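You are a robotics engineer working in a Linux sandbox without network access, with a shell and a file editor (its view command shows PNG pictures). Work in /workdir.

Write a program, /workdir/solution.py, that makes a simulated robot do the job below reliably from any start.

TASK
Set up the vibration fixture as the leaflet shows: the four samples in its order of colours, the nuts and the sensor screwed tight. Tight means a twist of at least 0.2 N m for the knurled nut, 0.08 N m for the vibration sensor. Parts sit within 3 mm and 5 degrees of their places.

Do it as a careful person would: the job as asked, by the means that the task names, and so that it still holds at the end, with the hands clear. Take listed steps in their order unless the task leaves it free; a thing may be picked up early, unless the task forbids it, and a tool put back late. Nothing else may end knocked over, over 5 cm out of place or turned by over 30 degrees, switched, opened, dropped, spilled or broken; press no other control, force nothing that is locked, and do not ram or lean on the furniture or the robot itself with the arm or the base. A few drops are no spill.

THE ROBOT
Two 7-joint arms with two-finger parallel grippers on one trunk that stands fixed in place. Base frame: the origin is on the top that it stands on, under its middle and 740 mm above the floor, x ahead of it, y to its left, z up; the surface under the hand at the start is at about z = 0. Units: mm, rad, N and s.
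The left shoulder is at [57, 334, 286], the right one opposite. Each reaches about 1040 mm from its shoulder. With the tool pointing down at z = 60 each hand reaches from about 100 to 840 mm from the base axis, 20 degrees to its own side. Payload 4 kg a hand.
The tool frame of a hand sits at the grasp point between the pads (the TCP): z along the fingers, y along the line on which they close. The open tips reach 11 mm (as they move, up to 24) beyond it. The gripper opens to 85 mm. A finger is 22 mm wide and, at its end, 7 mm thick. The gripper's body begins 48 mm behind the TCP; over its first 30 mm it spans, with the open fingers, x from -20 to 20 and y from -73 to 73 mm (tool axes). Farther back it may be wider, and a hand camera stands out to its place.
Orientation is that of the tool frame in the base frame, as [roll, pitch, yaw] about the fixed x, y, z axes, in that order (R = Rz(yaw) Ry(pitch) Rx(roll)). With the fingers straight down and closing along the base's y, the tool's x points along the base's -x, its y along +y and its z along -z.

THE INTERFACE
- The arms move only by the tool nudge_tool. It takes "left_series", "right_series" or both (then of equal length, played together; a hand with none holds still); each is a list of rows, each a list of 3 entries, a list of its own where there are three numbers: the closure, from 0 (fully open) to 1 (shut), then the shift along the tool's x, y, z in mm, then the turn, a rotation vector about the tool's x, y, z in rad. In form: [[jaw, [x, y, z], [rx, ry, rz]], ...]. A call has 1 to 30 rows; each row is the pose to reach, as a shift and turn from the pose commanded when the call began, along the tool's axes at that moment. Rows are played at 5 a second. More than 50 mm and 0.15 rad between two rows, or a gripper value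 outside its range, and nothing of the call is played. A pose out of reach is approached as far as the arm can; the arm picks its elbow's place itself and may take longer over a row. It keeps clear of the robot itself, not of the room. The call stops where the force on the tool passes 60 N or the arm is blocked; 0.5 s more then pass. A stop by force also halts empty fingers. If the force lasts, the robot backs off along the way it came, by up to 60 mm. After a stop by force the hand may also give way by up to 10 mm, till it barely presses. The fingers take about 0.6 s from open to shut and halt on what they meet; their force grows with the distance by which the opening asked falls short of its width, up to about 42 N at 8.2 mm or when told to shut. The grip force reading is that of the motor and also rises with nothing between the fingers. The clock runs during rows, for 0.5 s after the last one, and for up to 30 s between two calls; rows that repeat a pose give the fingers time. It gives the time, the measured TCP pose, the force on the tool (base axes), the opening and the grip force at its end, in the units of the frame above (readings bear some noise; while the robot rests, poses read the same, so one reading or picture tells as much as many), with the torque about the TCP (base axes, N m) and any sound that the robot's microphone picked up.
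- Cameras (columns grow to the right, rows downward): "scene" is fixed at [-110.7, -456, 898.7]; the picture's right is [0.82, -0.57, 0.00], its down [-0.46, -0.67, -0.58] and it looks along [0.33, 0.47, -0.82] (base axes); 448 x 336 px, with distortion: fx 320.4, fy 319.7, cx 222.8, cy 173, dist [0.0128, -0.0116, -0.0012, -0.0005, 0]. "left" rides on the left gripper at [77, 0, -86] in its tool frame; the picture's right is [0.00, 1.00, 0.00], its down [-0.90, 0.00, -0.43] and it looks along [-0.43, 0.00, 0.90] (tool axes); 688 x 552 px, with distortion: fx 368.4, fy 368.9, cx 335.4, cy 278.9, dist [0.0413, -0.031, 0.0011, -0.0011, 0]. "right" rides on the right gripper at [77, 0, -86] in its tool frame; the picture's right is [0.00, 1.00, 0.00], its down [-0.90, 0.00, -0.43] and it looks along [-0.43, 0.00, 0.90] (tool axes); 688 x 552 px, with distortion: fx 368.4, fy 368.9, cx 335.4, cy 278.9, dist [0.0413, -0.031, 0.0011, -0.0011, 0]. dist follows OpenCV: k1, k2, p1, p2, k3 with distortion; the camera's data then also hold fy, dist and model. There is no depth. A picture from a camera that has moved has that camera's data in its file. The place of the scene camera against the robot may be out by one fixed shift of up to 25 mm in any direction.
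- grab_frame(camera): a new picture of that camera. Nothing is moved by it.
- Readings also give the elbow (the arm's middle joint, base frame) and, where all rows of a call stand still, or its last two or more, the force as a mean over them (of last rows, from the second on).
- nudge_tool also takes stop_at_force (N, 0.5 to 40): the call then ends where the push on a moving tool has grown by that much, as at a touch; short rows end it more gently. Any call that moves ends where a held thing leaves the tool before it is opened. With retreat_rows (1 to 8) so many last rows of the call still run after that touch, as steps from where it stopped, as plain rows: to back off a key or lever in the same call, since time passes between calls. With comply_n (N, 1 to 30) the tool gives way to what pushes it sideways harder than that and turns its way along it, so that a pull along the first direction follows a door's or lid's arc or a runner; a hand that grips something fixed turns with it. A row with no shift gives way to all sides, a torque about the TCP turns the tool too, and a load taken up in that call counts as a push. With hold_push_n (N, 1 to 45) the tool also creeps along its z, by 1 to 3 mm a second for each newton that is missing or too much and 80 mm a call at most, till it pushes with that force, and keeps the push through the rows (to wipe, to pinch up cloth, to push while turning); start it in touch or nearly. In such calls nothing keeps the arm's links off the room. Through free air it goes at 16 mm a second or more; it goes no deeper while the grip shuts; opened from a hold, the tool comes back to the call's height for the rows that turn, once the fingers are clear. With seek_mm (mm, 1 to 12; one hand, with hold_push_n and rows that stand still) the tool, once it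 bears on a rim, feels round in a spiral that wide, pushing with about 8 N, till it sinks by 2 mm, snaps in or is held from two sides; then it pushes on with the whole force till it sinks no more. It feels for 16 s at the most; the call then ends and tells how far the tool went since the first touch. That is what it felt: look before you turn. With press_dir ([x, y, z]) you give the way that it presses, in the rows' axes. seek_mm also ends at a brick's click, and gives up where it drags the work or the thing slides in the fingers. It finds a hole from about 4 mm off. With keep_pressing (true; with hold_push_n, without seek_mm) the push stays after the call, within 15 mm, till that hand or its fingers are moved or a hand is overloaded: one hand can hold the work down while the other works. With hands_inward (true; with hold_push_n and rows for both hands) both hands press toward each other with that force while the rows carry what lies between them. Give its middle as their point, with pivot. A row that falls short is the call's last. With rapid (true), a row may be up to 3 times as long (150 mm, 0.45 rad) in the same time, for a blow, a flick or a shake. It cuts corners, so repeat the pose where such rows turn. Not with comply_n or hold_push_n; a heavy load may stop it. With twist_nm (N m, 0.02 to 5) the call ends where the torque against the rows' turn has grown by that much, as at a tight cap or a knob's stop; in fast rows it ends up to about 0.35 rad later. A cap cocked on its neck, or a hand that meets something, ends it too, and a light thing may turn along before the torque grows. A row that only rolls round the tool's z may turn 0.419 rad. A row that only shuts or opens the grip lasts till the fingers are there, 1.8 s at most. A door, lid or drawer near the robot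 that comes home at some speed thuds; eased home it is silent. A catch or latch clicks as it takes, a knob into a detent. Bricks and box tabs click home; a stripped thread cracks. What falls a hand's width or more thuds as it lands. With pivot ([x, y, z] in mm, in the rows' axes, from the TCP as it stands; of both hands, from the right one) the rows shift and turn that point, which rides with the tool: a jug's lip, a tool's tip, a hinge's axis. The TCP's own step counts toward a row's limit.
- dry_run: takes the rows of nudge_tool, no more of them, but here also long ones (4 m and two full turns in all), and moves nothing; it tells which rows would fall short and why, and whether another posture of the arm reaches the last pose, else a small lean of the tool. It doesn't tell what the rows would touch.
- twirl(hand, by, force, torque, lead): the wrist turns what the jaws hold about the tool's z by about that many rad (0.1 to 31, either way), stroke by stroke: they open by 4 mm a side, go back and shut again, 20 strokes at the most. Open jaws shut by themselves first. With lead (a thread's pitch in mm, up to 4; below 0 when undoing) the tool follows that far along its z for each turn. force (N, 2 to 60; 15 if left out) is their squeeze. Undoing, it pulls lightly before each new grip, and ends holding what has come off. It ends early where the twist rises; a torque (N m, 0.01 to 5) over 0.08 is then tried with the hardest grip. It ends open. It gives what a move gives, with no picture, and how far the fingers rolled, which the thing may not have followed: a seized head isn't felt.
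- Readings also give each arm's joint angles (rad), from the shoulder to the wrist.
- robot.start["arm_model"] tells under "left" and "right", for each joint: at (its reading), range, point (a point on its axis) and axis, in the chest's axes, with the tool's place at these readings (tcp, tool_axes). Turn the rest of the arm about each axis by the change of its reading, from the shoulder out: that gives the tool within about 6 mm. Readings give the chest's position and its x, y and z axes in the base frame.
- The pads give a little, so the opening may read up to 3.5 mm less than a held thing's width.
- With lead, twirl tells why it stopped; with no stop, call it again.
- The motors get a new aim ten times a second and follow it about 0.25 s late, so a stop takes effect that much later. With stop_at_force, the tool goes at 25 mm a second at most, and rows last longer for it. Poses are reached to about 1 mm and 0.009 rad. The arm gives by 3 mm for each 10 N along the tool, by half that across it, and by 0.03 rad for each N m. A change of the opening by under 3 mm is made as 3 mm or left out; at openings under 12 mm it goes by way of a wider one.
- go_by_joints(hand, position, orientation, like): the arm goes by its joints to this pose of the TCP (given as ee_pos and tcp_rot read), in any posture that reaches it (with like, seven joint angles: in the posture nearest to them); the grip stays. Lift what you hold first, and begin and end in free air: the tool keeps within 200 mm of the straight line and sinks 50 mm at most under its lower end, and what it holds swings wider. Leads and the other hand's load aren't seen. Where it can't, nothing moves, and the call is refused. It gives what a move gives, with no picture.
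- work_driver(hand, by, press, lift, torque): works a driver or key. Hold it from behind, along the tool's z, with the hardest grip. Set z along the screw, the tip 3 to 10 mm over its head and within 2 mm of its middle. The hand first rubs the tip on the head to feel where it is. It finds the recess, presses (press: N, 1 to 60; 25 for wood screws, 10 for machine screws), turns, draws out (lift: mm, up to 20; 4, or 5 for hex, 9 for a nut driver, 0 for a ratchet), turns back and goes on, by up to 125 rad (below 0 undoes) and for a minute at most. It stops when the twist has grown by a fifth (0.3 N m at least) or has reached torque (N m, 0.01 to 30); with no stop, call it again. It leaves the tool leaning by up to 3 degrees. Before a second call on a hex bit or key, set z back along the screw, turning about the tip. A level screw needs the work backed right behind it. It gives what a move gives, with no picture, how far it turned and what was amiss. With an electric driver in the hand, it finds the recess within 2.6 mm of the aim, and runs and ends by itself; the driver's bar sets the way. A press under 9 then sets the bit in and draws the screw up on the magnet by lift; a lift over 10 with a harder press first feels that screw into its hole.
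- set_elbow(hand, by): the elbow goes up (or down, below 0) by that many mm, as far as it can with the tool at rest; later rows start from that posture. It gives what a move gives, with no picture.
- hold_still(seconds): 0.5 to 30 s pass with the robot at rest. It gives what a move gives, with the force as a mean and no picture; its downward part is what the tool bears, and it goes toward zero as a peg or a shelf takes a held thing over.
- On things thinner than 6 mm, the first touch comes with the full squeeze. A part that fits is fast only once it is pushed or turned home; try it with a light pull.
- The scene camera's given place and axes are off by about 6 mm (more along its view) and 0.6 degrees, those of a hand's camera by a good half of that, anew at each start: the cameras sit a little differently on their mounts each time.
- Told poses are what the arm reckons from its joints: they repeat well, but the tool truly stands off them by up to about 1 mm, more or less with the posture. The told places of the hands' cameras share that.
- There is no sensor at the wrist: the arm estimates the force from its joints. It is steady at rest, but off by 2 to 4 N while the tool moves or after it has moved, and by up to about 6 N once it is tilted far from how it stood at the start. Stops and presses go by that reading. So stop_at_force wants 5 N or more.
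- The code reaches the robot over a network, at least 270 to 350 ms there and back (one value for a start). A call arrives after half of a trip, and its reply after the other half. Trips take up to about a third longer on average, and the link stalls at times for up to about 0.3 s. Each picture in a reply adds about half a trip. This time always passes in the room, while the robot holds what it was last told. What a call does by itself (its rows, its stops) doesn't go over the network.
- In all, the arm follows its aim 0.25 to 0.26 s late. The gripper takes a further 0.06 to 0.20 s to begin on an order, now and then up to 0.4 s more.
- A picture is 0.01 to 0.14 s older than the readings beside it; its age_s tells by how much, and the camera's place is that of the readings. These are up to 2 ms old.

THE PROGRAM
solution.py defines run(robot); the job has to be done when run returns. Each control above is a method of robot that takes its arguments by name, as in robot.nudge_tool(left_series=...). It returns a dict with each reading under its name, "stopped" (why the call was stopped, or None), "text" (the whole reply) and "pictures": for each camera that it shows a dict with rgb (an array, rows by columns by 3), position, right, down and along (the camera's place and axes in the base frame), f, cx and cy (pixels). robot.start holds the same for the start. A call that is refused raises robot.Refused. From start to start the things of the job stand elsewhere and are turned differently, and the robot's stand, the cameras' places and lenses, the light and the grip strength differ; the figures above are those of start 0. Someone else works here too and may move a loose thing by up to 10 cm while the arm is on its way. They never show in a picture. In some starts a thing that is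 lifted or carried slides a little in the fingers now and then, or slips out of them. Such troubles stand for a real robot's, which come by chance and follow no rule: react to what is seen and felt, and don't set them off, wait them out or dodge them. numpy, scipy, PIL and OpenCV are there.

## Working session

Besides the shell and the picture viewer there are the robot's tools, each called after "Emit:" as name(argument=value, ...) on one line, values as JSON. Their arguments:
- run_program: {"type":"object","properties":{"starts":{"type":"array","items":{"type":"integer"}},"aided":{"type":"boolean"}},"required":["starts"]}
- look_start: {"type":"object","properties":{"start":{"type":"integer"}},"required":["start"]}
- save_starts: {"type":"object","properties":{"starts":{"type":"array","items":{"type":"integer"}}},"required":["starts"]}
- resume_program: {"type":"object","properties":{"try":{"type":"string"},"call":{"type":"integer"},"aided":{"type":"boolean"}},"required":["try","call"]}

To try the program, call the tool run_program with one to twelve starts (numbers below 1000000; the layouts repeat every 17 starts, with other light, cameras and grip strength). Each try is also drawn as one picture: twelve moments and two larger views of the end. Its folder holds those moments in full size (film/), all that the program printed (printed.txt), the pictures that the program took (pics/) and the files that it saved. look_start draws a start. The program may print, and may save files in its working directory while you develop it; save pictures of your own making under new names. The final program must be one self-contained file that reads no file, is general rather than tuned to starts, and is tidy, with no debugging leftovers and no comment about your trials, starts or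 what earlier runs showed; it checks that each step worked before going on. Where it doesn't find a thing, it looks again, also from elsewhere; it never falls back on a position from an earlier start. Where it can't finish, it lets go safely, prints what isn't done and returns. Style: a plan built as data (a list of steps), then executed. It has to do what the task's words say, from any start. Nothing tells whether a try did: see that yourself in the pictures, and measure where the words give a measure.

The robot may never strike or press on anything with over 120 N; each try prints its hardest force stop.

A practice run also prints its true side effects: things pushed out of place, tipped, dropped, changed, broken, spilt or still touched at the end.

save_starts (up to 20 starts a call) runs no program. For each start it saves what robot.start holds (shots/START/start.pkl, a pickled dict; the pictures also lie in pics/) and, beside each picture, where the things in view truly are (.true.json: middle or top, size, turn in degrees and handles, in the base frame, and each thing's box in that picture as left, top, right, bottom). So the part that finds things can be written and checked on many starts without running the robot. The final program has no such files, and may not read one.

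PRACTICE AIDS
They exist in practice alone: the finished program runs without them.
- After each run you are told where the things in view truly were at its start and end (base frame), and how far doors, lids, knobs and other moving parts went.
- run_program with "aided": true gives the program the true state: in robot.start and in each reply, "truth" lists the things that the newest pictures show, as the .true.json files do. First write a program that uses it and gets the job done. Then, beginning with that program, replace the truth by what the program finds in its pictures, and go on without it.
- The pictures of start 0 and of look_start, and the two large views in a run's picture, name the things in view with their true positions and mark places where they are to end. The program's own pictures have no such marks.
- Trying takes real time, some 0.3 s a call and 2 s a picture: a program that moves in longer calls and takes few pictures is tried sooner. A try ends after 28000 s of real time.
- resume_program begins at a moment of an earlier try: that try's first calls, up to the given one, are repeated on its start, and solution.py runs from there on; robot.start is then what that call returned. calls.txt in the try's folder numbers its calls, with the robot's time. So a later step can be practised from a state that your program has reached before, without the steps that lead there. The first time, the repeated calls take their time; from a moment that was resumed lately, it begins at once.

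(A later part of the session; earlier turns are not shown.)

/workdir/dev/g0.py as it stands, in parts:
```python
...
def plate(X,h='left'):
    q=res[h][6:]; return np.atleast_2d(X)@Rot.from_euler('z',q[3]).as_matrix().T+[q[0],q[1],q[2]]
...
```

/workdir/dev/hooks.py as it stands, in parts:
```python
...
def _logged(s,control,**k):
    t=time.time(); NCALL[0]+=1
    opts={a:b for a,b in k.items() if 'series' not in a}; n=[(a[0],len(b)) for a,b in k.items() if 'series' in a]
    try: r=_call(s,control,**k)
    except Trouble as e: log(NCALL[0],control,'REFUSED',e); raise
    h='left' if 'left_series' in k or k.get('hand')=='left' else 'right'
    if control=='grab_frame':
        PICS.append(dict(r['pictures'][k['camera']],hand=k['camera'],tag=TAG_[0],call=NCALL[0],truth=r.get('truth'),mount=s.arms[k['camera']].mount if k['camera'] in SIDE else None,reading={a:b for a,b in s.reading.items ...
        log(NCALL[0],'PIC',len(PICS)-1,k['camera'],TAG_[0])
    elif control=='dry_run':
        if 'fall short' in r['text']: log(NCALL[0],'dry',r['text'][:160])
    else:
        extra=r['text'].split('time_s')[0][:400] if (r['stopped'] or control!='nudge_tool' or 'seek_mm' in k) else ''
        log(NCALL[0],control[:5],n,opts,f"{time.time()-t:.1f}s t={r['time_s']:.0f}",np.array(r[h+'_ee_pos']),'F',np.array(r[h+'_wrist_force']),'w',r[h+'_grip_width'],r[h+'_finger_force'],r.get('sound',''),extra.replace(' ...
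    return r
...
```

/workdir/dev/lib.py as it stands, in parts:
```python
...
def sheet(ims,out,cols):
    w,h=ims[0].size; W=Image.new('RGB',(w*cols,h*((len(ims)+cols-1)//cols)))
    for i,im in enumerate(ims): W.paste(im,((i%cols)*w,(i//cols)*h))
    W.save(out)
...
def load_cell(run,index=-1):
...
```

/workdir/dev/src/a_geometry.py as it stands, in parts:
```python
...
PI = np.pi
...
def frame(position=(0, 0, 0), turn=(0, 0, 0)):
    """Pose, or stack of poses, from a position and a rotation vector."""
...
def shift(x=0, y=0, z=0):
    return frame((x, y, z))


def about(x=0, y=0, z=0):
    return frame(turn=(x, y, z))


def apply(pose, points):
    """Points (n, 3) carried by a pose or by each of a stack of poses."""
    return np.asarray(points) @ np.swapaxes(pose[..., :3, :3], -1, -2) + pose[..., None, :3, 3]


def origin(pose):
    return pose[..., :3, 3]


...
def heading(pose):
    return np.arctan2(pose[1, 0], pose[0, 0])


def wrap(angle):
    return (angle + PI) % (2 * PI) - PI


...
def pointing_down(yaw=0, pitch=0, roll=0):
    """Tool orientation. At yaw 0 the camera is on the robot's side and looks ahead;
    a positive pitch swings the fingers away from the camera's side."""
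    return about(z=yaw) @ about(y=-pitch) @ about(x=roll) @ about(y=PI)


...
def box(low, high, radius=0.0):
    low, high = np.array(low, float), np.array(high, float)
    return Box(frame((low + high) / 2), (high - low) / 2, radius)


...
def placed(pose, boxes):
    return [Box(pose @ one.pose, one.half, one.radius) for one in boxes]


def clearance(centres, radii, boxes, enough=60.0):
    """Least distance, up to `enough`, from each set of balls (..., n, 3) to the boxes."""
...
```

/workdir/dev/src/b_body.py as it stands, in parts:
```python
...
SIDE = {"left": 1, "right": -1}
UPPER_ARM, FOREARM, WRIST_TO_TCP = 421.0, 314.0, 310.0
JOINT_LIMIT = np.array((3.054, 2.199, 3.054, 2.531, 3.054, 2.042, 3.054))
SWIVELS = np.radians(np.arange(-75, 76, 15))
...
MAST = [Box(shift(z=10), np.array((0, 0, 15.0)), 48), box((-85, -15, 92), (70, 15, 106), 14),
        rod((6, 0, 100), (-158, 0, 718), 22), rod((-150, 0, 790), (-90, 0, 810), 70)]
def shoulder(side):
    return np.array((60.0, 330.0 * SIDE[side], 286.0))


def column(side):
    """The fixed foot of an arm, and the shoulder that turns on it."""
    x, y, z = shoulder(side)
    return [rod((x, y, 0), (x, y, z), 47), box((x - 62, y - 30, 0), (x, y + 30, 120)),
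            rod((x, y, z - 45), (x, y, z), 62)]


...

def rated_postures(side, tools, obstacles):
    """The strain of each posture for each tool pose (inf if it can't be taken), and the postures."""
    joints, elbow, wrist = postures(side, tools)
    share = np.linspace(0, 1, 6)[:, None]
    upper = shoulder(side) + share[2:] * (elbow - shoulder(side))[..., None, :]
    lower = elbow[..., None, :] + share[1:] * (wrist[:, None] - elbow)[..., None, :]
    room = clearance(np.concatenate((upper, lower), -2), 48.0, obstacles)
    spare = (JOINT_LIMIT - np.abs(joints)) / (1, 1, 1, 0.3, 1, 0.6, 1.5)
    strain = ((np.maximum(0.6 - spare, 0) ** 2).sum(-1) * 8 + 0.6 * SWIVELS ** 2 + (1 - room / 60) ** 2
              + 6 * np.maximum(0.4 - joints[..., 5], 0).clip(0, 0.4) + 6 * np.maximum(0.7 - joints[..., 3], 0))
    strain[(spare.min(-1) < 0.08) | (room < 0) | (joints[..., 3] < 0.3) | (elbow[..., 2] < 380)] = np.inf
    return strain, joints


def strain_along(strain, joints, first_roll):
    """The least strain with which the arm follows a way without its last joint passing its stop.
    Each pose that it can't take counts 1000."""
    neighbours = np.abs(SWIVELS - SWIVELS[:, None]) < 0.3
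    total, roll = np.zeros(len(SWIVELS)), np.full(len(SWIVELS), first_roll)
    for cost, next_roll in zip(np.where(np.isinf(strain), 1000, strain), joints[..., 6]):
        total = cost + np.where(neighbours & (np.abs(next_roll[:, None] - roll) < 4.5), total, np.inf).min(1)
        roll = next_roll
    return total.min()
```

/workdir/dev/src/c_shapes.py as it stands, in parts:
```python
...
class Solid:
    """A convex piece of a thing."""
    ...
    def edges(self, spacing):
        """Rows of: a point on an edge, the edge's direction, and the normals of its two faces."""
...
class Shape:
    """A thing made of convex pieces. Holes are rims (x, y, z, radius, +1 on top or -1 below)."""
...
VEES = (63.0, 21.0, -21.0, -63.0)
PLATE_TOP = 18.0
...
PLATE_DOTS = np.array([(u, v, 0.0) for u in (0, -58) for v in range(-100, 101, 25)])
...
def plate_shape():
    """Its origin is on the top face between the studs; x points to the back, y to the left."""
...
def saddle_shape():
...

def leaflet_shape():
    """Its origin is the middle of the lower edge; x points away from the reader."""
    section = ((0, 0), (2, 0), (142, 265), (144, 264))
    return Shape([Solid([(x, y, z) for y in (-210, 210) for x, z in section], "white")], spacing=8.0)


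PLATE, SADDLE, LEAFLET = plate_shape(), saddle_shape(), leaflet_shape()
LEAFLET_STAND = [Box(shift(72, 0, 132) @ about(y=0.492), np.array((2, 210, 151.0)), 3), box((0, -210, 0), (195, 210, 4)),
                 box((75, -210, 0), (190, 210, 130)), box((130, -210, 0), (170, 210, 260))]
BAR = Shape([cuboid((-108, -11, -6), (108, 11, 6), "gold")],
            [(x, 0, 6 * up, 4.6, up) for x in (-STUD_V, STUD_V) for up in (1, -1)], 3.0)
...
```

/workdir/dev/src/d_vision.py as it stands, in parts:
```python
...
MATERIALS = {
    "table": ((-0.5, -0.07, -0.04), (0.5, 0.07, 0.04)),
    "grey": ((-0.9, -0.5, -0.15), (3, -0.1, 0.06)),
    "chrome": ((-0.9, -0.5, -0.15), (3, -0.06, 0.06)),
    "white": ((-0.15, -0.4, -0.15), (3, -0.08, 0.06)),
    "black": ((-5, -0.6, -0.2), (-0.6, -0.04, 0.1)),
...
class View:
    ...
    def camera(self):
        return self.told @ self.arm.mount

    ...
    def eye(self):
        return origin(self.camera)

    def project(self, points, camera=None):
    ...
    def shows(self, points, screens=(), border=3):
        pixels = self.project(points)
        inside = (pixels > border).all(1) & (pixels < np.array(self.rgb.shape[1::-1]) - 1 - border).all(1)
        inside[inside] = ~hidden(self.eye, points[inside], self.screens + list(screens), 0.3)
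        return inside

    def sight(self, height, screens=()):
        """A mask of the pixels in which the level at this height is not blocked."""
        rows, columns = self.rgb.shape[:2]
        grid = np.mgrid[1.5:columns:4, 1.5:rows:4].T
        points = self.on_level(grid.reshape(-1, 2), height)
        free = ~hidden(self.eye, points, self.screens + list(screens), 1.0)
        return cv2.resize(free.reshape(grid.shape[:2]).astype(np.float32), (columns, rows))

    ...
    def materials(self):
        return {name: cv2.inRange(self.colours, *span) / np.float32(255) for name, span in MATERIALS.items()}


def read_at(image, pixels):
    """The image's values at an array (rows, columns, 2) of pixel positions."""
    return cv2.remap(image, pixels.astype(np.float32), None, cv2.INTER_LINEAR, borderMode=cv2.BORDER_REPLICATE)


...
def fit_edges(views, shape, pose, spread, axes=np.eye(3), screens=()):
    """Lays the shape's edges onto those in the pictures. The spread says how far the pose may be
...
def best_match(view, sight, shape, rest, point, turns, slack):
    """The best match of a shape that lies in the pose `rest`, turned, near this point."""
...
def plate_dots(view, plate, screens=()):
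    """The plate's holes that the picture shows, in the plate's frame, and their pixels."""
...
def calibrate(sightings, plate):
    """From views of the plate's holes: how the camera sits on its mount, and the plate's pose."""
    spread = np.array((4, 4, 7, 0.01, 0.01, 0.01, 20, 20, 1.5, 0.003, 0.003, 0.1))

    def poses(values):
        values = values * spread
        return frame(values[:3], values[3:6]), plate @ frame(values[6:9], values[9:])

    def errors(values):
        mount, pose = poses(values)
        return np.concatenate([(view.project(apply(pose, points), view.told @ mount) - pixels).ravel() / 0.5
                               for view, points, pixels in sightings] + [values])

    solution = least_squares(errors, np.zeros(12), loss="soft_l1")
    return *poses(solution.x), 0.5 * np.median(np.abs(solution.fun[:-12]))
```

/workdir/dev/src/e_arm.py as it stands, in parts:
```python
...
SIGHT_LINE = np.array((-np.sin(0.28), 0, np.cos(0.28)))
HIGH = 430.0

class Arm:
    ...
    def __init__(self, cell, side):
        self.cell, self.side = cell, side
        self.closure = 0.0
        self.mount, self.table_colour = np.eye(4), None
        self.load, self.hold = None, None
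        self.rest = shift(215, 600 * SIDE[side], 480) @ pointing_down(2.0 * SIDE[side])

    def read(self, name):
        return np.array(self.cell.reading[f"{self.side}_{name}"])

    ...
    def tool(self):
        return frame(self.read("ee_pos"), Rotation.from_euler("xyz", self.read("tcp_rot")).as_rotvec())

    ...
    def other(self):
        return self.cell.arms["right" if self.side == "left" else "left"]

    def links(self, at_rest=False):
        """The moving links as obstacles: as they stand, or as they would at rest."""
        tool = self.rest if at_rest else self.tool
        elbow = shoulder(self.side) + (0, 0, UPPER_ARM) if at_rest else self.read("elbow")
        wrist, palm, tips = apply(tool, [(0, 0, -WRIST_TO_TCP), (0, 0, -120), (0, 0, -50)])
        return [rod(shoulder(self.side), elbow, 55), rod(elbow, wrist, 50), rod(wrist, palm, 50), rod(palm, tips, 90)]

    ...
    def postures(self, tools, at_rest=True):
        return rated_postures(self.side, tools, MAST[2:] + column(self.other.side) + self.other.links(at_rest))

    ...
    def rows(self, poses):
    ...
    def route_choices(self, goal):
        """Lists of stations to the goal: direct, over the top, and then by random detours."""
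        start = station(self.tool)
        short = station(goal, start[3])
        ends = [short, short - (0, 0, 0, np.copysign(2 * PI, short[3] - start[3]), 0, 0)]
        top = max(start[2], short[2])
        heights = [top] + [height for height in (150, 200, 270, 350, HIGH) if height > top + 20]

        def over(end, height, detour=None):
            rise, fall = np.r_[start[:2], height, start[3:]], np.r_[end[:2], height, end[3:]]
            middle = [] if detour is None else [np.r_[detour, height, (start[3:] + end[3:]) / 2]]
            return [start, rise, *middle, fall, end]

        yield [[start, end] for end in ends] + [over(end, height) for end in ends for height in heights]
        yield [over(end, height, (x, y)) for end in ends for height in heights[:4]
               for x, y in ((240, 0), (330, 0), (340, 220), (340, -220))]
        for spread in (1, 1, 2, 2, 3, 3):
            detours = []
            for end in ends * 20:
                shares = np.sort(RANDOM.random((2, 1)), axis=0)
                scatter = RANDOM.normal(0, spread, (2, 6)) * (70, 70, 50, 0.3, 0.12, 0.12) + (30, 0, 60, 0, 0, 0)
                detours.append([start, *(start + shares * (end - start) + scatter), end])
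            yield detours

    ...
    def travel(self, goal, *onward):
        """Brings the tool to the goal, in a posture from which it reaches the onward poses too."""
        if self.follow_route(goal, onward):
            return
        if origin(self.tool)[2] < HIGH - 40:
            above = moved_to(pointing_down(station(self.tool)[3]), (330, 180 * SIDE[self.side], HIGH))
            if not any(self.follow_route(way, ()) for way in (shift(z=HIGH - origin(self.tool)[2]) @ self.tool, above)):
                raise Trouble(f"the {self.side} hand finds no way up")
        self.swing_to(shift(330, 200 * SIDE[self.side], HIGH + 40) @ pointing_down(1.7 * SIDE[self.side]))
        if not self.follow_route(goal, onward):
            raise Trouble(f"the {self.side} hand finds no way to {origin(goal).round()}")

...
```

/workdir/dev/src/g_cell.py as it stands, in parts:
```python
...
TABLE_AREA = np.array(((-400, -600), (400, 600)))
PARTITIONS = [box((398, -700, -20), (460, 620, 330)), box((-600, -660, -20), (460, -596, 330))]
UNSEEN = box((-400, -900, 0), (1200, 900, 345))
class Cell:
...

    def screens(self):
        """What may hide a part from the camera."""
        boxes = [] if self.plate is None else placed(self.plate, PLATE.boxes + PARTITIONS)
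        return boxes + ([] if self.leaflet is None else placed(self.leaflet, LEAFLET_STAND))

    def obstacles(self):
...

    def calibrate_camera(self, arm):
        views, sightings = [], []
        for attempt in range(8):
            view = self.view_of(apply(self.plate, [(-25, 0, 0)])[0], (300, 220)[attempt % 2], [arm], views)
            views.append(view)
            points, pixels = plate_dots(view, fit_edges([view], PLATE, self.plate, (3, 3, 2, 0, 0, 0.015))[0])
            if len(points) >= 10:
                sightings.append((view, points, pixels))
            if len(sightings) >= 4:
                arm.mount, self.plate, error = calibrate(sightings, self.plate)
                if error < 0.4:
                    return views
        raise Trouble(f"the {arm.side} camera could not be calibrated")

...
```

```bash
cd /workdir; sed -i "s/extra=r\['text'\].split('time_s')\[0\]\[:400\] if/extra=' '.join(l for l in r['text'].split('\\\\n') if not l.startswith(('left_','right_','chest','time_s')))[:500] if/" dev/hooks.py; grep -E "^\[ *[0-9]+\] (6[0-9]|7[0-9]|8[0-9]) " runs/008_start23/log.txt | cut -c1-120 | grep -v dry; sed -n '60,64p' runs/008_start23/calls.txt | cut -c1-200
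```

```text
[  105] 60 nudge [('l', 11)] {} 1.8s t=133 [705.4 219.8 321.4] F [-0.2 -1.8 -0.5] w 85.2 0.1  
[  106] 61 PIC 13 left scan
[  110] 63 nudge [('l', 22)] {} 3.6s t=139 [357.2 489.8 434. ] F [-0.2 -1.6 -0.9] w 85.2 0.1  
[  112] 64 nudge [('l', 9)] {} 1.7s t=142 [214.8 599.8 480.3] F [ 1.5 -1.5  1.2] w 85.2 0.1  
[  115] 66 nudge [('r', 22)] {} 3.4s t=148 [ 159.3 -503.4  480.9] F [-0.4 -1.   2.7] w 85.2 0.0  
[  118] 67 nudge [('r', 10)] {} 2.0s t=151 [ 140.3 -469.7  348.8] F [-0.7  1.8  3.4] w 85.2 0.1  
[  119] 68 PIC 14 right scan
[  123] 70 nudge [('r', 22)] {} 3.4s t=157 [181.7 205.6 292.9] F [-0.7  3.2  1.6] w 85.2 0.1  
[  124] 71 PIC 15 right scan
[  128] 73 nudge [('r', 22)] {} 3.3s t=163 [ 197.5 -144.1  308.7] F [-1.1  1.6  2. ] w 85.2 0.1  
[  131] 74 nudge [('r', 18)] {} 3.5s t=168 [ 223.  -413.8  328.7] F [-0.3 -0.3  0.7] w 85.2 0.0  
[  133] 76 nudge [('r', 5)] {} 0.9s t=170 [ 219.2 -413.5  327.2] F [-1.4  0.8  1.1] w 85.2 0.1  
[  136] 78 nudge [('r', 22)] {} 3.4s t=176 [ 186.7 -374.5  322.4] F [0.5 1.2 2.4] w 85.2 0.0  
[  138] 79 nudge [('r', 3)] {} 1.2s t=177 [ 181.8 -369.2  322.8] F [-2.4  2.9  3. ] w 85.2 0.1  
[  139] 80 PIC 16 right scan
[  142] 82 nudge [('r', 18)] {} 2.7s t=183 [ 216.2 -598.6  480.1] F [-1.   0.6  2.4] w 85.2 0.1  
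[  145] 84 nudge [('l', 14)] {} 2.8s t=187 [684.1 398.6 322.5] F [ 0.6 -1.1 -1.9] w 85.2 0.0  
[  146] 85 PIC 17 left scan
[  149] 87 nudge [('l', 14)] {} 2.7s t=193 [216.1 599.2 477.9] F [-0.5 -2.5  0.1] w 85.2 0.0  
[  153] 89 nudge [('r', 20)] {} 3.4s t=198 [577.2 -75.7 319.9] F [1.  1.7 3.3] w 85.2 0.1  
60 133.3 s nudge_tool
61 133.6 s grab_frame
62 134.2 s dry_run
63 139.4 s nudge_tool
64 142.1 s nudge_tool
```

```bash
cd /workdir; cat > dev/t.py <<'E'
exec(open('dev/lib.py').read())
ims=[]
for run in('008_start23','008_start25','008_start18'):
    c,V=load_cell(run)
    L=[(np.array([(u,-600,z-18) for u in range(-400,401,10)]+[(400,v,z-18) for v in range(-600,601,10)]),col) for z,col in((0,'red'),(340,'lime'),(450,'magenta'))]
    V.sort(key=lambda v:-v.shows(apply(c.plate,L[1][0][:81])).sum())
    for v in V[:2]:
        im=Image.fromarray(v.rgb); d=ImageDraw.Draw(im)
        for P,col in L:
            P=apply(c.plate,P)
            for x,y in v.project(P[v.shows(P)]): d.ellipse((x-1.5,y-1.5,x+1.5,y+1.5),fill=col)
        ims.append(im.resize((560,450)))
sheet(ims,'dev/m1.png',3)
E
python3 dev/t.py
```

```text
(no output)
```

View /workdir/dev/m1.png

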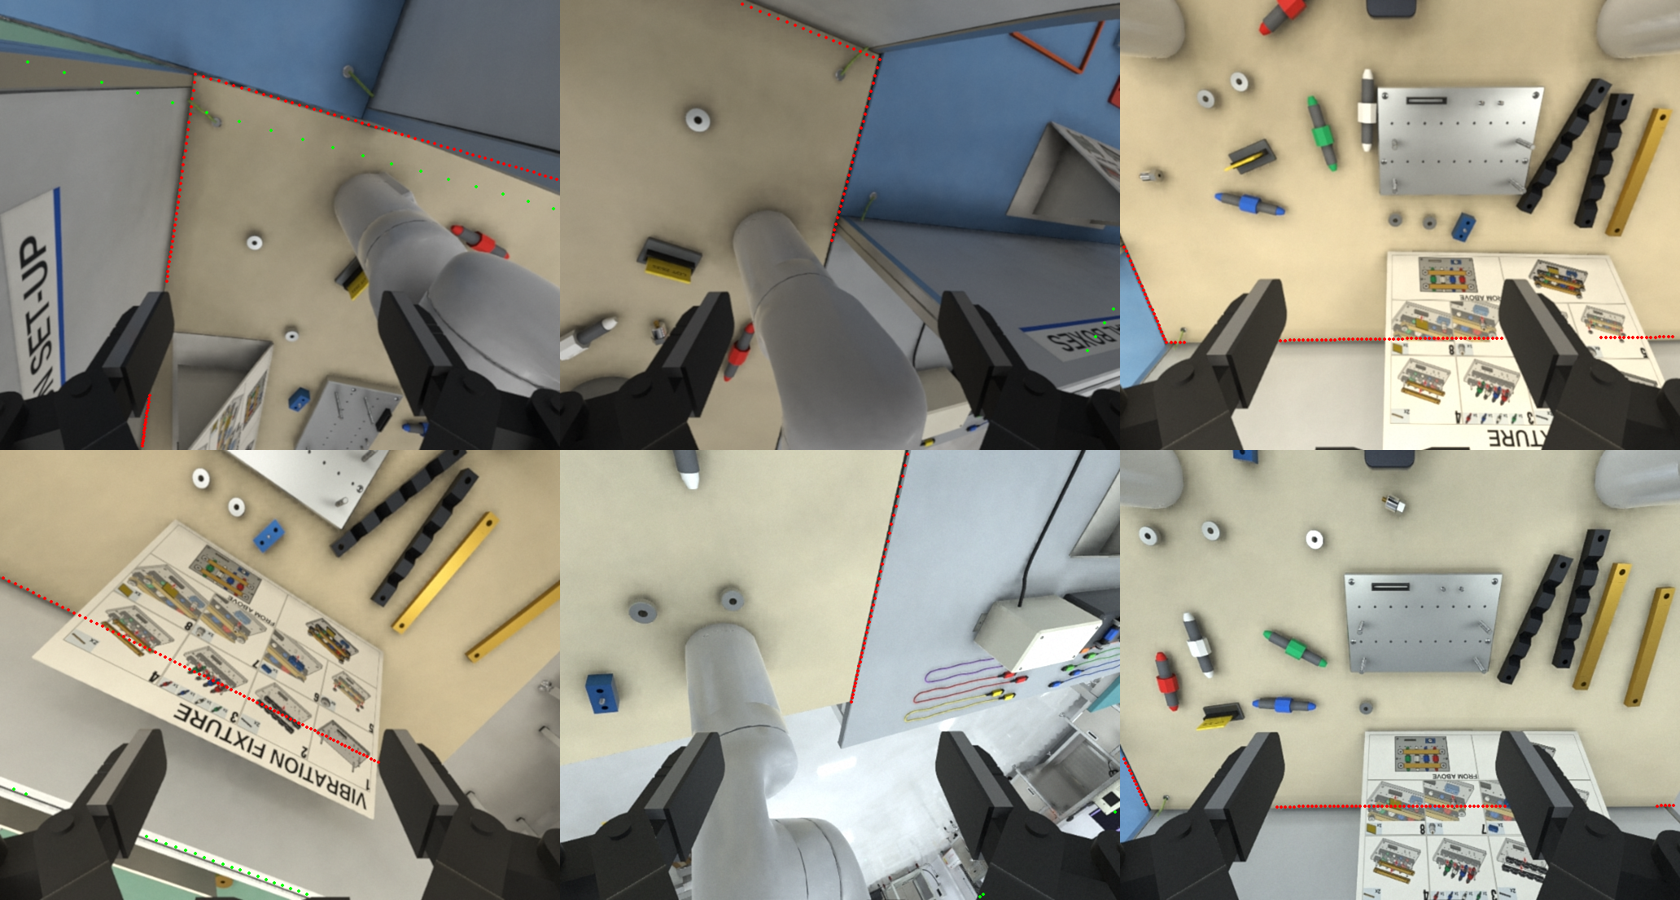

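```bash
cd /workdir; python3 - <<'E'
p='dev/src/b_body.py'; s=open(p).read()
s=s[:s.index('def rated_postures')]+'''def rated_postures(side, tools, robot, room):
    """The strain of each posture for each tool pose (inf if it can't be taken), and the postures.
    The arm picks its elbow's place with no regard to the room, so all likely places must clear it."""
    joints, elbow, wrist = postures(side, tools)
    share = np.linspace(0, 1, 6)[:, None]
    upper = shoulder(side) + share[1:] * (elbow - shoulder(side))[..., None, :]
    lower = elbow[..., None, :] + share[1:] * (wrist[:, None] - elbow)[..., None, :]
    links = np.concatenate((upper, lower), -2)
    free = np.minimum(clearance(links, 48.0, robot), clearance(links[:, 2:-2:2], 60.0, room).min(1, keepdims=True))
    spare = (JOINT_LIMIT - np.abs(joints)) / (1, 1, 1, 0.3, 1, 0.6, 1.5)
    lean = joints[:, len(SWIVELS) // 2, 1:2]
    bearing = np.abs(np.arctan2(*(wrist - shoulder(side)).T[1::-1]))[:, None]
    shortfalls = (8 * (np.maximum(0.6 - spare, 0) ** 2).sum(-1), 0.6 * SWIVELS ** 2, (1 - free / 60) ** 2,
                  6 * (0.4 - joints[..., 5]).clip(0, 0.4), 6 * (0.7 - joints[..., 3]).clip(0),
                  10 * (0.25 - lean).clip(0), 3 * (bearing - 1.7).clip(0))
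    barred = ((spare.min(-1) < 0.08) | (free < 0) | (joints[..., 3] < 0.3) | (elbow[..., 2] < 380)
              | (lean < -0.1) | (bearing > 2.4))
    return np.where(barred, np.inf, sum(shortfalls)), joints


'''+s[s.index('def strain_along'):]
open(p,'w').write(s)
p='dev/src/e_arm.py'; s=open(p).read()
s=s.replace("shift(215, 600 * SIDE[side], 480) @ pointing_down(2.0 * SIDE[side])","shift(290, 720 * SIDE[side], HIGH) @ pointing_down(2.0 * SIDE[side])")
s=s.replace("HIGH = 430.0","HIGH = 410.0")
s=s.replace('''        elbow = shoulder(self.side) + (0, 0, UPPER_ARM) if at_rest else self.read("elbow")''','''        elbow = postures(self.side, tool[None])[1][0, len(SWIVELS) // 2] if at_rest else self.read("elbow")''')
s=s.replace('''        return rated_postures(self.side, tools, MAST[2:] + column(self.other.side) + self.other.links(at_rest))''','''        robot = MAST[2:] + column(self.other.side) + self.other.links(at_rest)
        return rated_postures(self.side, tools, robot, self.cell.walls())''')
s=s.replace("(330, 180 * SIDE[self.side], HIGH)","(450, 150 * SIDE[self.side], HIGH)").replace("shift(330, 200 * SIDE[self.side], HIGH + 40)","shift(470, 180 * SIDE[self.side], HIGH + 20)")
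s=s.replace("for x, y in ((240, 0), (330, 0), (340, 220), (340, -220))]","for x, y in ((250, 0), (380, 0), (430, 250), (430, -250))]")
open(p,'w').write(s)
p='dev/src/g_cell.py'; s=open(p).read()
s=s.replace('''PARTITIONS = [box((398, -700, -20), (460, 620, 330)), box((-600, -660, -20), (460, -596, 330))]''','''PARTITIONS = [box((398, -620, -20), (460, 620, 330)), box((135, -900, -20), (185, -598, 330)),
              box((-600, -1500, -20), (460, -650, 300))]''')
s=s.replace('''    def screens(self):
        """What may hide a part from the camera."""
        boxes = [] if self.plate is None else placed(self.plate, PLATE.boxes + PARTITIONS)
        return boxes + ([] if self.leaflet is None else placed(self.leaflet, LEAFLET_STAND))
''','''    def walls(self):
        boxes = [] if self.plate is None else placed(self.plate, PARTITIONS)
        return boxes + ([] if self.leaflet is None else placed(self.leaflet, LEAFLET_STAND))

    def screens(self):
        """What may hide a part from the camera."""
        return self.walls() + ([] if self.plate is None else placed(self.plate, PLATE.boxes))
''')
open(p,'w').write(s)
E
cat > dev/t.py <<'E'
exec(open('dev/lib.py').read())
src=open('dev/src/d_vision.py').read(); src=src[src.index('def calibrate'):]
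def variant(sz): 
    g=dict(globals()); exec(src.replace('20, 20, 1.5,',f'20, 20, {sz},'),g); return g['calibrate']
for d in sorted(glob.glob('runs/00[78]*/cell.pkl')):
    c,V=load_cell(d.split('/')[1]); c.plate[2,3]=18
    for a in c.arms.values():
        def S(tags):
            out=[]
            for v in V:
                if v.arm is a and v.tag in tags and v.shows(apply(c.plate,PLATE_DOTS),c.walls()).sum()>12:
                    q,s=fit_edges([v],PLATE,c.plate,(3,3,2,0,0,.015)); p,x=plate_dots(v,q)
                    if len(p)>=10: out.append((v,p,x))
            return out
        s1,s2=S(['cal']),S(['cal','scan','plate0','leaf','panel'])
        if len(s1)<4: continue
        r=[variant(z)(s,c.plate) for s,z in((s1,1.5),(s1,.1),(s2,5))]
        print(d[9:16],a.side[0],len(s2),*[f"| m {origin(m).round(1)} z {P[2,3]:.1f} yaw {np.degrees(wrap(heading(P)*4)/4):.2f} e {e:.2f}" for m,P,e in r])
E
python3 dev/t.py
```

```text
start17 l 6 | m [ 0.8 -0.2  0.7] z 17.5 yaw -0.29 e 0.06 | m [ 0.7 -0.3  0.2] z 18.0 yaw -0.28 e 0.07 | m [ 0.9 -0.6  0.8] z 17.4 yaw 0.02 e 0.13
start17 r 5 | m [ 3.3  2.2 -7.2] z 18.2 yaw -0.25 e 0.05 | m [ 3.3  2.1 -7. ] z 18.0 yaw -0.23 e 0.06 | m [ 2.7  2.8 -7.6] z 18.7 yaw 0.02 e 0.08
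start18 l 7 | m [ 0.9 -1.4  2.2] z 17.0 yaw 0.20 e 0.06 | m [ 0.9 -0.7  1.3] z 18.0 yaw 0.05 e 0.10 | m [ 0.8 -0.9  2. ] z 17.3 yaw -0.07 e 0.08
start18 r 4 | m [-0.4  0.6 -5.1] z 20.1 yaw 0.10 e 0.04 | m [-0.4 -0.8 -3.3] z 18.1 yaw 0.12 e 0.12 | m [-0.4  0.7 -5.2] z 20.3 yaw 0.09 e 0.04
start21 l 7 | m [-0.1 -5.4  2.9] z 15.9 yaw 0.19 e 0.07 | m [-0.3 -5.7  0.9] z 17.9 yaw 0.11 e 0.13 | m [-0.4 -5.1  3.1] z 15.7 yaw 0.09 e 0.10
start21 r 5 | m [-4.3  4.7  5.9] z 17.5 yaw 0.33 e 0.18 | m [-4.3  4.9  5.5] z 17.9 yaw 0.33 e 0.18 | m [-4.3  4.7  5.9] z 17.4 yaw 0.33 e 0.18
start22 l 6 | m [ 0.4 -2.6  4.7] z 16.8 yaw 0.01 e 0.06 | m [ 0.3 -2.7  3.6] z 18.0 yaw -0.05 e 0.09 | m [-0.5 -2.6  4.5] z 17.0 yaw 0.06 e 0.12
start22 r 5 | m [3.  1.1 6.9] z 17.7 yaw -1.03 e 0.13 | m [3.  1.3 6.7] z 18.0 yaw -1.00 e 0.12 | m [3.  1.1 6.9] z 17.7 yaw -1.03 e 0.13
start23 l 6 | m [ 2.  -1.5  4.9] z 18.5 yaw 45.00 e 0.16 | m [ 2.  -1.4  5.4] z 18.0 yaw 45.00 e 0.18 | m [ 1.7 -0.5  6.3] z 17.4 yaw 44.94 e 0.15
start23 r 4 | m [-1.3 -3.4 -4.7] z 19.2 yaw 44.98 e 0.08 | m [-1.4 -4.3 -3.8] z 18.0 yaw -44.92 e 0.12 | m [-1.3 -3.3 -4.9] z 19.3 yaw 44.97 e 0.08
start24 l 6 | m [ 2.2  0.4 -6.4] z 18.0 yaw 0.38 e 0.09 | m [ 2.2  0.4 -6.3] z 18.0 yaw 0.38 e 0.09 | m [ 2.4  1.2 -7. ] z 18.8 yaw 0.10 e 0.08
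start24 r 4 | m [ 6.2 -0.2 -2.8] z 18.7 yaw 0.18 e 0.07 | m [ 6.2 -0.6 -2.2] z 18.0 yaw 0.28 e 0.08 | m [ 6.2 -0.1 -2.9] z 18.8 yaw 0.16 e 0.07
start25 l 5 | m [0.7 0.8 1.3] z 18.5 yaw -0.48 e 0.09 | m [0.7 0.3 1.7] z 18.0 yaw -0.58 e 0.09 | m [0.4 1.7 0.7] z 19.2 yaw -0.57 e 0.09
start25 r 4 | m [0.  0.1 6.2] z 17.9 yaw -0.03 e 0.05 | m [0.  0.1 6.1] z 18.0 yaw -0.04 e 0.05 | m [0.  0.1 6.2] z 17.9 yaw -0.03 e 0.05
start28 l 6 | m [ 3.9 -0.6 -2.8] z 20.0 yaw 0.11 e 0.09 | m [ 3.8 -2.1 -1.2] z 18.1 yaw 0.10 e 0.16 | m [ 4.1 -0.9 -2.6] z 19.8 yaw -0.16 e 0.11
start28 r 5 | m [-0.7  1.4  4.5] z 19.4 yaw -0.01 e 0.04 | m [-0.8  0.4  5.7] z 18.1 yaw 0.02 e 0.09 | m [-1.3  0.9  4.8] z 19.1 yaw 0.22 e 0.08
start33 l 6 | m [-0.6 -0.5  2.7] z 19.3 yaw 44.79 e 0.08 | m [-0.5 -0.3  4. ] z 18.1 yaw 44.77 e 0.15 | m [-0.5 -0.   3. ] z 19.1 yaw -44.96 e 0.10
start33 r 5 | m [ 0.  -2.1  1.3] z 17.9 yaw 44.74 e 0.09 | m [ 0.  -2.   1.2] z 18.0 yaw 44.71 e 0.09 | m [-0.3 -2.   1.3] z 17.9 yaw 44.98 e 0.09
```

```bash
cd /workdir; cat > dev/t.py <<'E'
exec(open('dev/lib.py').read())
ims=[]
for run in('008_start23','008_start25','008_start22'):
    c,V=load_cell(run)
    for v in V:
        if v.tag=='leaf':
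            im=Image.fromarray(v.rgb); d=ImageDraw.Draw(im); P=apply(c.leaflet,LEAFLET.edges[:,:3])
            for x,y in v.project(P[v.shows(P)]): d.ellipse((x-1,y-1,x+1,y+1),fill='red')
            ims.append(im.resize((560,450)))
for run in('008_start23','008_start25','008_start22'):
    c,V=load_cell(run)
    for v in V:
        if v.tag=='panel':
            s,y=np.mgrid[150:-10:-.5,30:-230:-.5]; P=apply(c.leaflet@about(y=.492),np.stack((0*s,y,s),-1).reshape(-1,3))
            ims.append(Image.fromarray(read_at(v.rgb,v.project(P).reshape(s.shape+(2,)))))
sheet(ims,'dev/m1.png',3)
E
python3 dev/t.py
```

```text
(no output)
```

View /workdir/dev/m1.png

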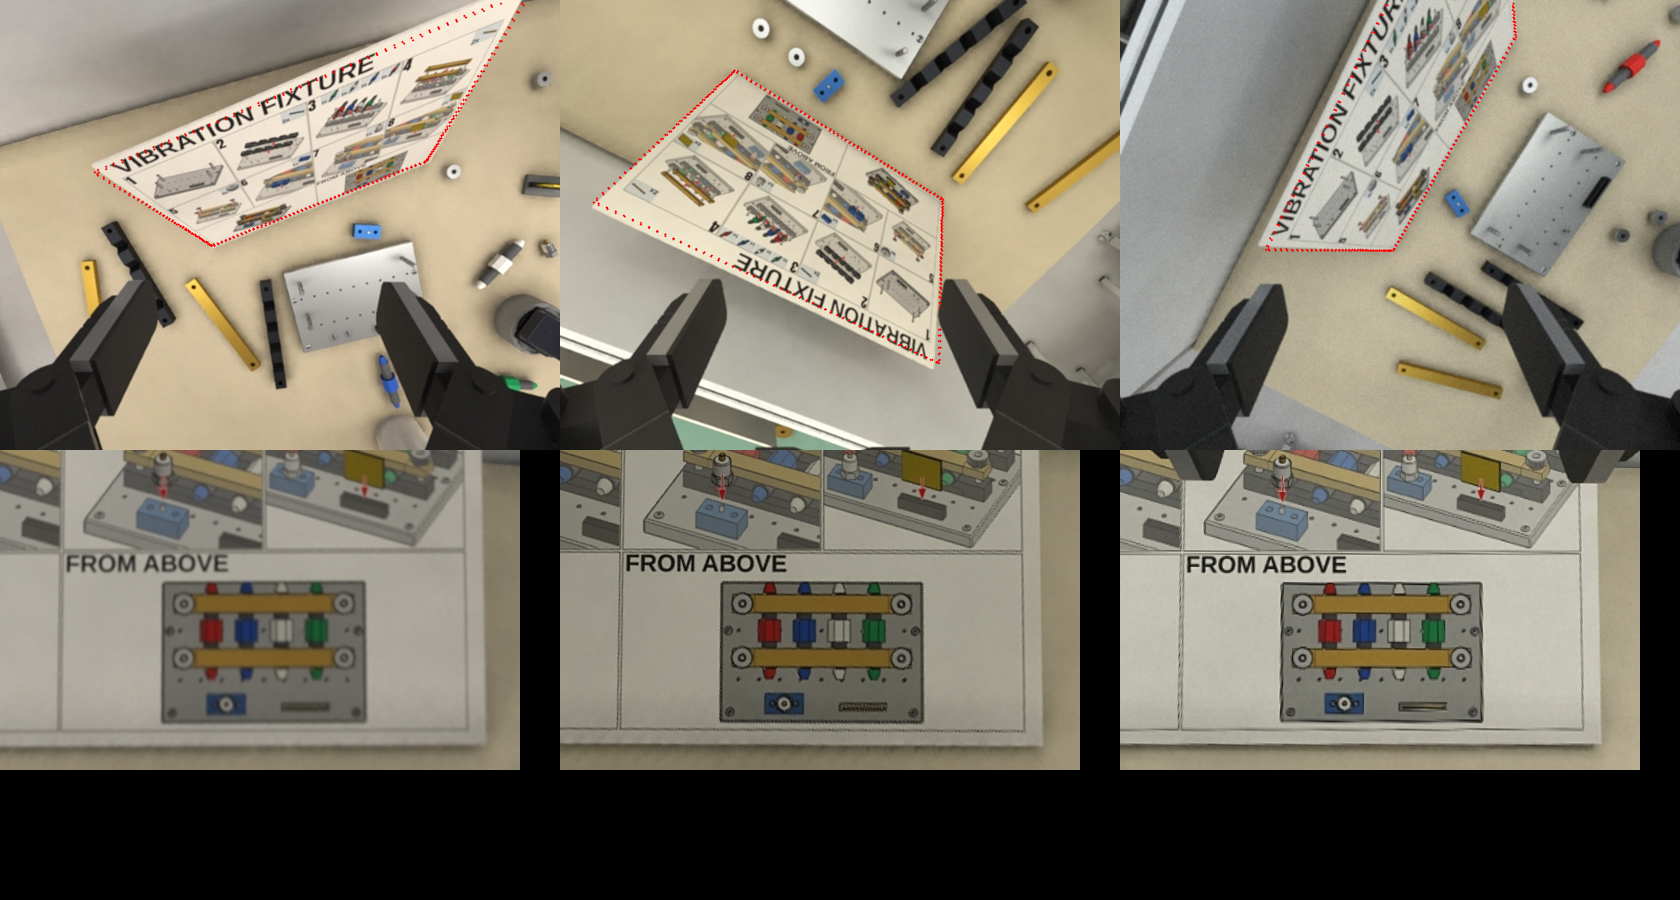

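```bash
cd /workdir; python3 - <<'E'
p='dev/src/c_shapes.py'; s=open(p).read()
s=s[:s.index('def leaflet_shape')]+'''PLATE, SADDLE = plate_shape(), saddle_shape()
'''+s[s.index('BAR = Shape([cuboid'):].rstrip()+'''

# The leaflet's origin is the middle of its lower edge; x points away from the reader.
LEANING = about(y=PI / 6)
LEAFLET = Shape([Solid(apply(LEANING, list(itertools.product((0, 2), (-210, 210), (0, 306)))), "white")], spacing=8.0)
LEAFLET_STAND = placed(LEANING, [box((0, -210, 0), (4, 210, 306), 2)]) + [
    box((0, -210, 0), (195, 210, 3)), box((80, -210, 0), (190, 210, 130)), box((140, -210, 0), (170, 210, 240))]
PANEL_AT, PANEL_SCALE = (-102.0, 60.0), 0.42


'''
open(p,'w').write(s)
p='dev/src/d_vision.py'; s=open(p).read()
s=s.replace("20, 20, 1.5, 0.003, 0.003, 0.1))","20, 20, 0.1, 0.002, 0.002, 0.1))")
s+='''def colour_order(view, leaflet):
    """The samples' colours from left to right in the leaflet's view from above, or None if unclear."""
    up, left = np.mgrid[-25:25:0.5, -60:60:0.5]
    points = apply(leaflet @ LEANING, np.stack((0 * up, left + PANEL_AT[0], up + PANEL_AT[1]), -1).reshape(-1, 3))
    pixels = view.project(points).reshape(*up.shape, 2)
    shares = {look: read_at(view.materials[look], pixels) for look in ("gold", "red", "blue", "green")}
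    bars = shares.pop("gold")
    if bars.mean() < 0.06 or not view.shows(points[::20]).all():
        return None
    shares["white"] = 1 - sum(shares.values())
    up, left = up - np.average(up, weights=bars), left - np.average(left, weights=bars)
    collars = [(np.abs(up) < 3.5) & (np.abs(left - PANEL_SCALE * vee) < 3) for vee in VEES]
    order = [max(shares, key=lambda look: shares[look][collar].mean()) for collar in collars]
    clear = all(shares[look][collar].mean() > 0.6 for look, collar in zip(order, collars))
    return order if clear and len(set(order)) == len(VEES) else None


'''
open(p,'w').write(s)
E
cat > dev/t.py <<'E'
exec(open('dev/lib.py').read())
for d in sorted(glob.glob('runs/00[78]*/cell.pkl')):
    c,V=load_cell(d.split('/')[1]); out=[]
    if len(V)<8: continue
    for v in V:
        if v.tag in('leaf','plate0'):
            m=v.arm.mount; v.arm.mount=np.eye(4)
            turns=heading(c.plate)+np.arange(-2,3)*.08
            s,P=best_match(v,v.sight(130),LEAFLET,shift(),apply(c.plate,[(180,80,0)])[0],turns,130)
            e0=inv(c.leaflet)@P
            for _ in range(2): P,su=fit_edges([v],LEAFLET,P,(8,8,0,0,0,.03))
            e=inv(c.leaflet)@P; v.arm.mount=m
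            out.append(f"{v.tag} {s:.2f} {origin(e0)[:2].round()} {su:.2f} {origin(e)[:2].round()} {np.degrees(heading(e)):.1f}")
        if v.tag=='panel': out.append(colour_order(v,P))
    print(d[9:16],*out,sep=' | ')
E
python3 dev/t.py
```

```text
start17 | plate0 0.64 [  17. -164.] 0.52 [   2. -153.] -0.8 | leaf 0.66 [ -3. -12.] 0.76 [-4.  4.] -0.7
start18 | plate0 0.64 [   5. -142.] 0.48 [   3. -149.] 0.1 | leaf 0.64 [ -4. -22.] 0.62 [  1. -13.] 0.1 | ['red', 'blue', 'white', 'green']
start21 | plate0 0.64 [  11. -182.] 0.47 [   4. -181.] -0.0 | leaf 0.69 [0. 8.] 0.75 [-2. -2.] -0.1 | ['red', 'blue', 'white', 'green']
start22 | plate0 0.73 [  9. -50.] 0.62 [  2. -63.] -0.1 | leaf 0.68 [ 21. -20.] 0.72 [ 0. -2.] 0.8 | ['red', 'blue', 'white', 'green']
start23 | plate0 0.64 [6. 5.] 0.80 [ 6. -7.] -0.0 | leaf 0.72 [ 10. -19.] 0.73 [ 0. -5.] -0.2 | ['red', 'blue', 'white', 'green']
start24 | plate0 0.50 [  -4. -168.] 0.40 [  -6. -170.] -3.4 | leaf 0.66 [  6. -17.] 0.50 [ 0. -3.] 0.4 | ['red', 'blue', 'white', 'green']
start25 | plate0 0.66 [  58. -178.] 0.26 [  36. -189.] -4.1 | leaf 0.59 [ 181. -105.] 0.46 [ 200. -111.] 0.6 | None
start28 | plate0 0.64 [  11. -145.] 0.54 [   5. -165.] -0.1 | leaf 0.65 [ -2. -13.] 0.89 [0. 4.] 0.3 | ['red', 'blue', 'white', 'green']
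start33 | plate0 0.63 [-4. 10.] 0.97 [ 1. -1.] -0.0 | leaf 0.69 [ -0. -18.] 0.78 [ 1. -1.] 0.2 | ['red', 'blue', 'white', 'green']
```

```bash
cd /workdir; python3 - <<'E'
p='dev/src/d_vision.py'; s=open(p).read()
s=s.replace('''        return {name: cv2.inRange(self.colours, *span) / np.float32(255) for name, span in MATERIALS.items()}''','''        masks = {name: cv2.inRange(self.colours, *span) / np.float32(255) for name, span in MATERIALS.items()}
        return {**masks, "print": 1 - masks["table"]}''')
open(p,'w').write(s)
p='dev/src/c_shapes.py'; s=open(p).read()
s=s.replace('''(0, 306)))), "white")]''','''(0, 306)))), "print")]''')
open(p,'w').write(s)
E
cat > dev/t.py <<'E'
exec(open('dev/lib.py').read())
HALF=Shape([Solid(apply(LEANING, list(itertools.product((0, 2), (-210, 210), (0, 150)))), "print")], spacing=8.0)
for d in sorted(glob.glob('runs/00[78]*/cell.pkl')):
    c,V=load_cell(d.split('/')[1]); out=[]
    if len(V)<8: continue
    for v in V:
        if v.tag in('leaf','plate0'):
          for sh in(LEAFLET,HALF):
            m=v.arm.mount; v.arm.mount=np.eye(4)
            turns=heading(c.plate)+np.arange(-2,3)*.08
            s,P=best_match(v,v.sight(60,placed(c.plate,PLATE.boxes)),sh,shift(),apply(c.plate,[(180,80,0)])[0],turns,130)
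            e0=inv(c.leaflet)@P
            for _ in range(2): P,su=fit_edges([v],LEAFLET,P,(8,8,0,0,0,.03))
            e=inv(c.leaflet)@P; v.arm.mount=m
            out.append(f"{s:.2f} {origin(e0)[:2].round()} {su:.2f} {origin(e)[:2].round()}")
    print(d[9:16],*out,sep=' | ')
E
python3 dev/t.py
```

```text
start17 | 0.81 [  16. -156.] 0.51 [   2. -145.] | 0.66 [ 212. -104.] 0.34 [208. -82.] | 0.72 [22. 66.] 0.21 [29. 52.] | 0.68 [1. 8.] 0.76 [-4.  4.]
start18 | 0.82 [  14. -151.] 0.49 [   3. -154.] | 0.59 [ 3. -1.] 0.83 [ 2. -4.] | 0.73 [ 19. -20.] 0.32 [  1. -19.] | 0.69 [10.  6.] 0.71 [1. 5.]
start21 | 0.76 [  11. -182.] 0.46 [   4. -181.] | 0.57 [7. 1.] 0.82 [ 4. -1.] | 0.73 [ 15. -17.] 0.76 [-2. -2.] | 0.67 [5. 6.] 0.74 [-2. -2.]
start22 | 0.90 [ 17. -67.] 0.64 [  2. -67.] | 0.67 [3. 5.] 0.97 [ 2. -2.] | 0.79 [  9. -20.] 0.73 [-2. -0.] | 0.67 [96. 45.] 0.32 [73. 36.]
start23 | 0.84 [13.  8.] 0.80 [ 6. -7.] | 0.76 [8. 1.] 0.80 [ 6. -7.] | 0.83 [ 10. -19.] 0.74 [ 0. -5.] | 0.68 [94. 77.] 0.30 [85. 67.]
start24 | 0.80 [  15. -131.] 0.28 [   7. -134.] | 0.57 [ 2. -2.] 0.95 [-2. -2.] | 0.71 [ 15. -12.] 0.49 [ 0. -3.] | 0.66 [16.  7.] 0.49 [ 0. -3.]
start25 | 0.75 [  22. -179.] 0.41 [   1. -176.] | 0.76 [10.  5.] 0.82 [ 2. -0.] | 0.71 [12. -6.] 0.83 [-1. -2.] | 0.69 [4. 0.] 0.83 [-1. -2.]
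start28 | 0.79 [  20. -131.] 0.48 [   5. -156.] | 0.64 [217. -86.] 0.44 [216. -96.] | 0.70 [ 18. -47.] 0.34 [  4. -25.] | 0.67 [ 12. -16.] 0.93 [0. 3.]
start33 | 0.83 [1. 4.] 0.97 [ 1. -1.] | 0.75 [5. 4.] 0.97 [ 1. -1.] | 0.83 [32. 16.] 0.32 [30. 24.] | 0.68 [10. 15.] 0.82 [ 1. -1.]
```

```bash
cd /workdir; python3 - <<'E'
p='dev/src/d_vision.py'; s=open(p).read()
s=s.replace('''        masks = {name: cv2.inRange(self.colours, *span) / np.float32(255) for name, span in MATERIALS.items()}
        return {**masks, "print": 1 - masks["table"]}''','''        return {name: cv2.inRange(self.colours, *span) / np.float32(255) for name, span in MATERIALS.items()}''')
s=s.replace('''def colour_order(''','''def leaflet_behind(view, plate):
    """The pose that best puts the leaflet's lower edge between paper and table, and how well it does."""
    along = np.linspace(-204, 204, 24)
    probes = [(3, y, 5) for y in along] + [(-9, y, 0) for y in along] + [(0, y, 0) for y in (-222, 222)]
    grid = np.mgrid[110:280:4, -100:260:7, -0.24:0.25:0.02].reshape(3, -1).T
    poses = plate @ frame(np.c_[grid[:, :2], np.full(len(grid), -PLATE_TOP)], grid[:, 2:] * (0, 0, 1))
    pixels = view.project(apply(poses, probes)).reshape(1000 - 975, -1, 2)
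    paper, table = (read_at(cv2.blur(view.materials[look], (3, 3)), pixels).reshape(len(poses), -1)
                    for look in ("white", "table"))
    score = 0.85 * (paper[:, :24] * table[:, 24:48]).mean(1) + 0.15 * table[:, 48:].mean(1)
    return poses[score.argmax()], score.max()


def colour_order(''')
s=s.replace('''    pixels = view.project(apply(poses, probes)).reshape(1000 - 975, -1, 2)
    paper, table = (read_at(cv2.blur(view.materials[look], (3, 3)), pixels).reshape(len(poses), -1)
                    for look in ("white", "table"))
''','''    columns, rows = np.rint(view.project(apply(poses, probes))).astype(int).T
    paper, table = (cv2.blur(view.materials[look], (3, 3))[rows.clip(0, view.rgb.shape[0] - 1),
                                                           columns.clip(0, view.rgb.shape[1] - 1)].T
                    for look in ("white", "table"))
''')
open(p,'w').write(s)
p='dev/src/c_shapes.py'; s=open(p).read()
s=s.replace('''(0, 306)))), "print")]''','''(0, 306)))), "white")]''')
open(p,'w').write(s)
E
cat > dev/t.py <<'E'
exec(open('dev/lib.py').read())
for d in sorted(glob.glob('runs/00[78]*/cell.pkl')):
    c,V=load_cell(d.split('/')[1]); out=[]
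    if len(V)<8: continue
    for v in V:
        if v.tag in('leaf','plate0'):
            m=v.arm.mount; v.arm.mount=np.eye(4); t=time.time()
            P,s=leaflet_behind(v,c.plate); t=time.time()-t
            e0=inv(c.leaflet)@P
            P,su=fit_edges([v],LEAFLET,P,(5,5,0,0,0,.02))
            e=inv(c.leaflet)@P; v.arm.mount=m
            out.append(f"{s:.2f} {origin(e0)[:2].round()} {su:.2f} {origin(e)[:2].round()} {np.degrees(heading(e)):.1f} {t:.1f}s")
    print(d[9:16],*out,sep=' | ')
E
python3 dev/t.py
```

```text
start17 | 0.91 [ 3. -2.] 0.97 [ 5. -0.] -0.8 0.6s | 0.94 [-1. 12.] 0.87 [-4.  5.] -0.8 0.2s
start18 | 0.89 [ 2. -4.] 0.83 [ 1. -4.] 0.2 0.3s | 0.95 [2. 3.] 0.68 [-1.  1.] 0.3 0.2s
start21 | 1.00 [6. 1.] 0.99 [ 6. -1.] -0.2 0.3s | 0.87 [2. 2.] 0.96 [-2.  6.] -0.2 0.3s
start22 | 1.00 [ 4. -1.] 0.97 [ 3. -2.] -0.0 0.3s | 0.94 [-0. -1.] 0.66 [ 1. -1.] 0.7 0.3s
start23 | 1.00 [  5. -11.] 0.90 [ 5. -7.] -0.2 0.3s | 0.92 [3. 4.] 0.70 [0. 5.] -0.3 0.2s
start24 | 0.91 [-0.  1.] 0.79 [-2. -2.] 0.1 0.5s | 0.88 [8. 1.] 0.58 [-0. -2.] 0.1 0.3s
start25 | 1.00 [1. 3.] 0.82 [ 2. -0.] -0.4 0.3s | 0.99 [ 1. -4.] 0.83 [-1. -2.] -0.3 0.2s
start28 | 1.00 [ 4. -5.] 0.86 [ 4. -4.] 0.1 0.3s | 0.88 [4. 2.] 0.79 [0. 3.] 0.2 0.4s
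start33 | 1.00 [1. 1.] 0.97 [ 1. -1.] -0.0 0.3s | 0.91 [ 2. 15.] 0.82 [ 1. -0.] 0.0 0.2s
```

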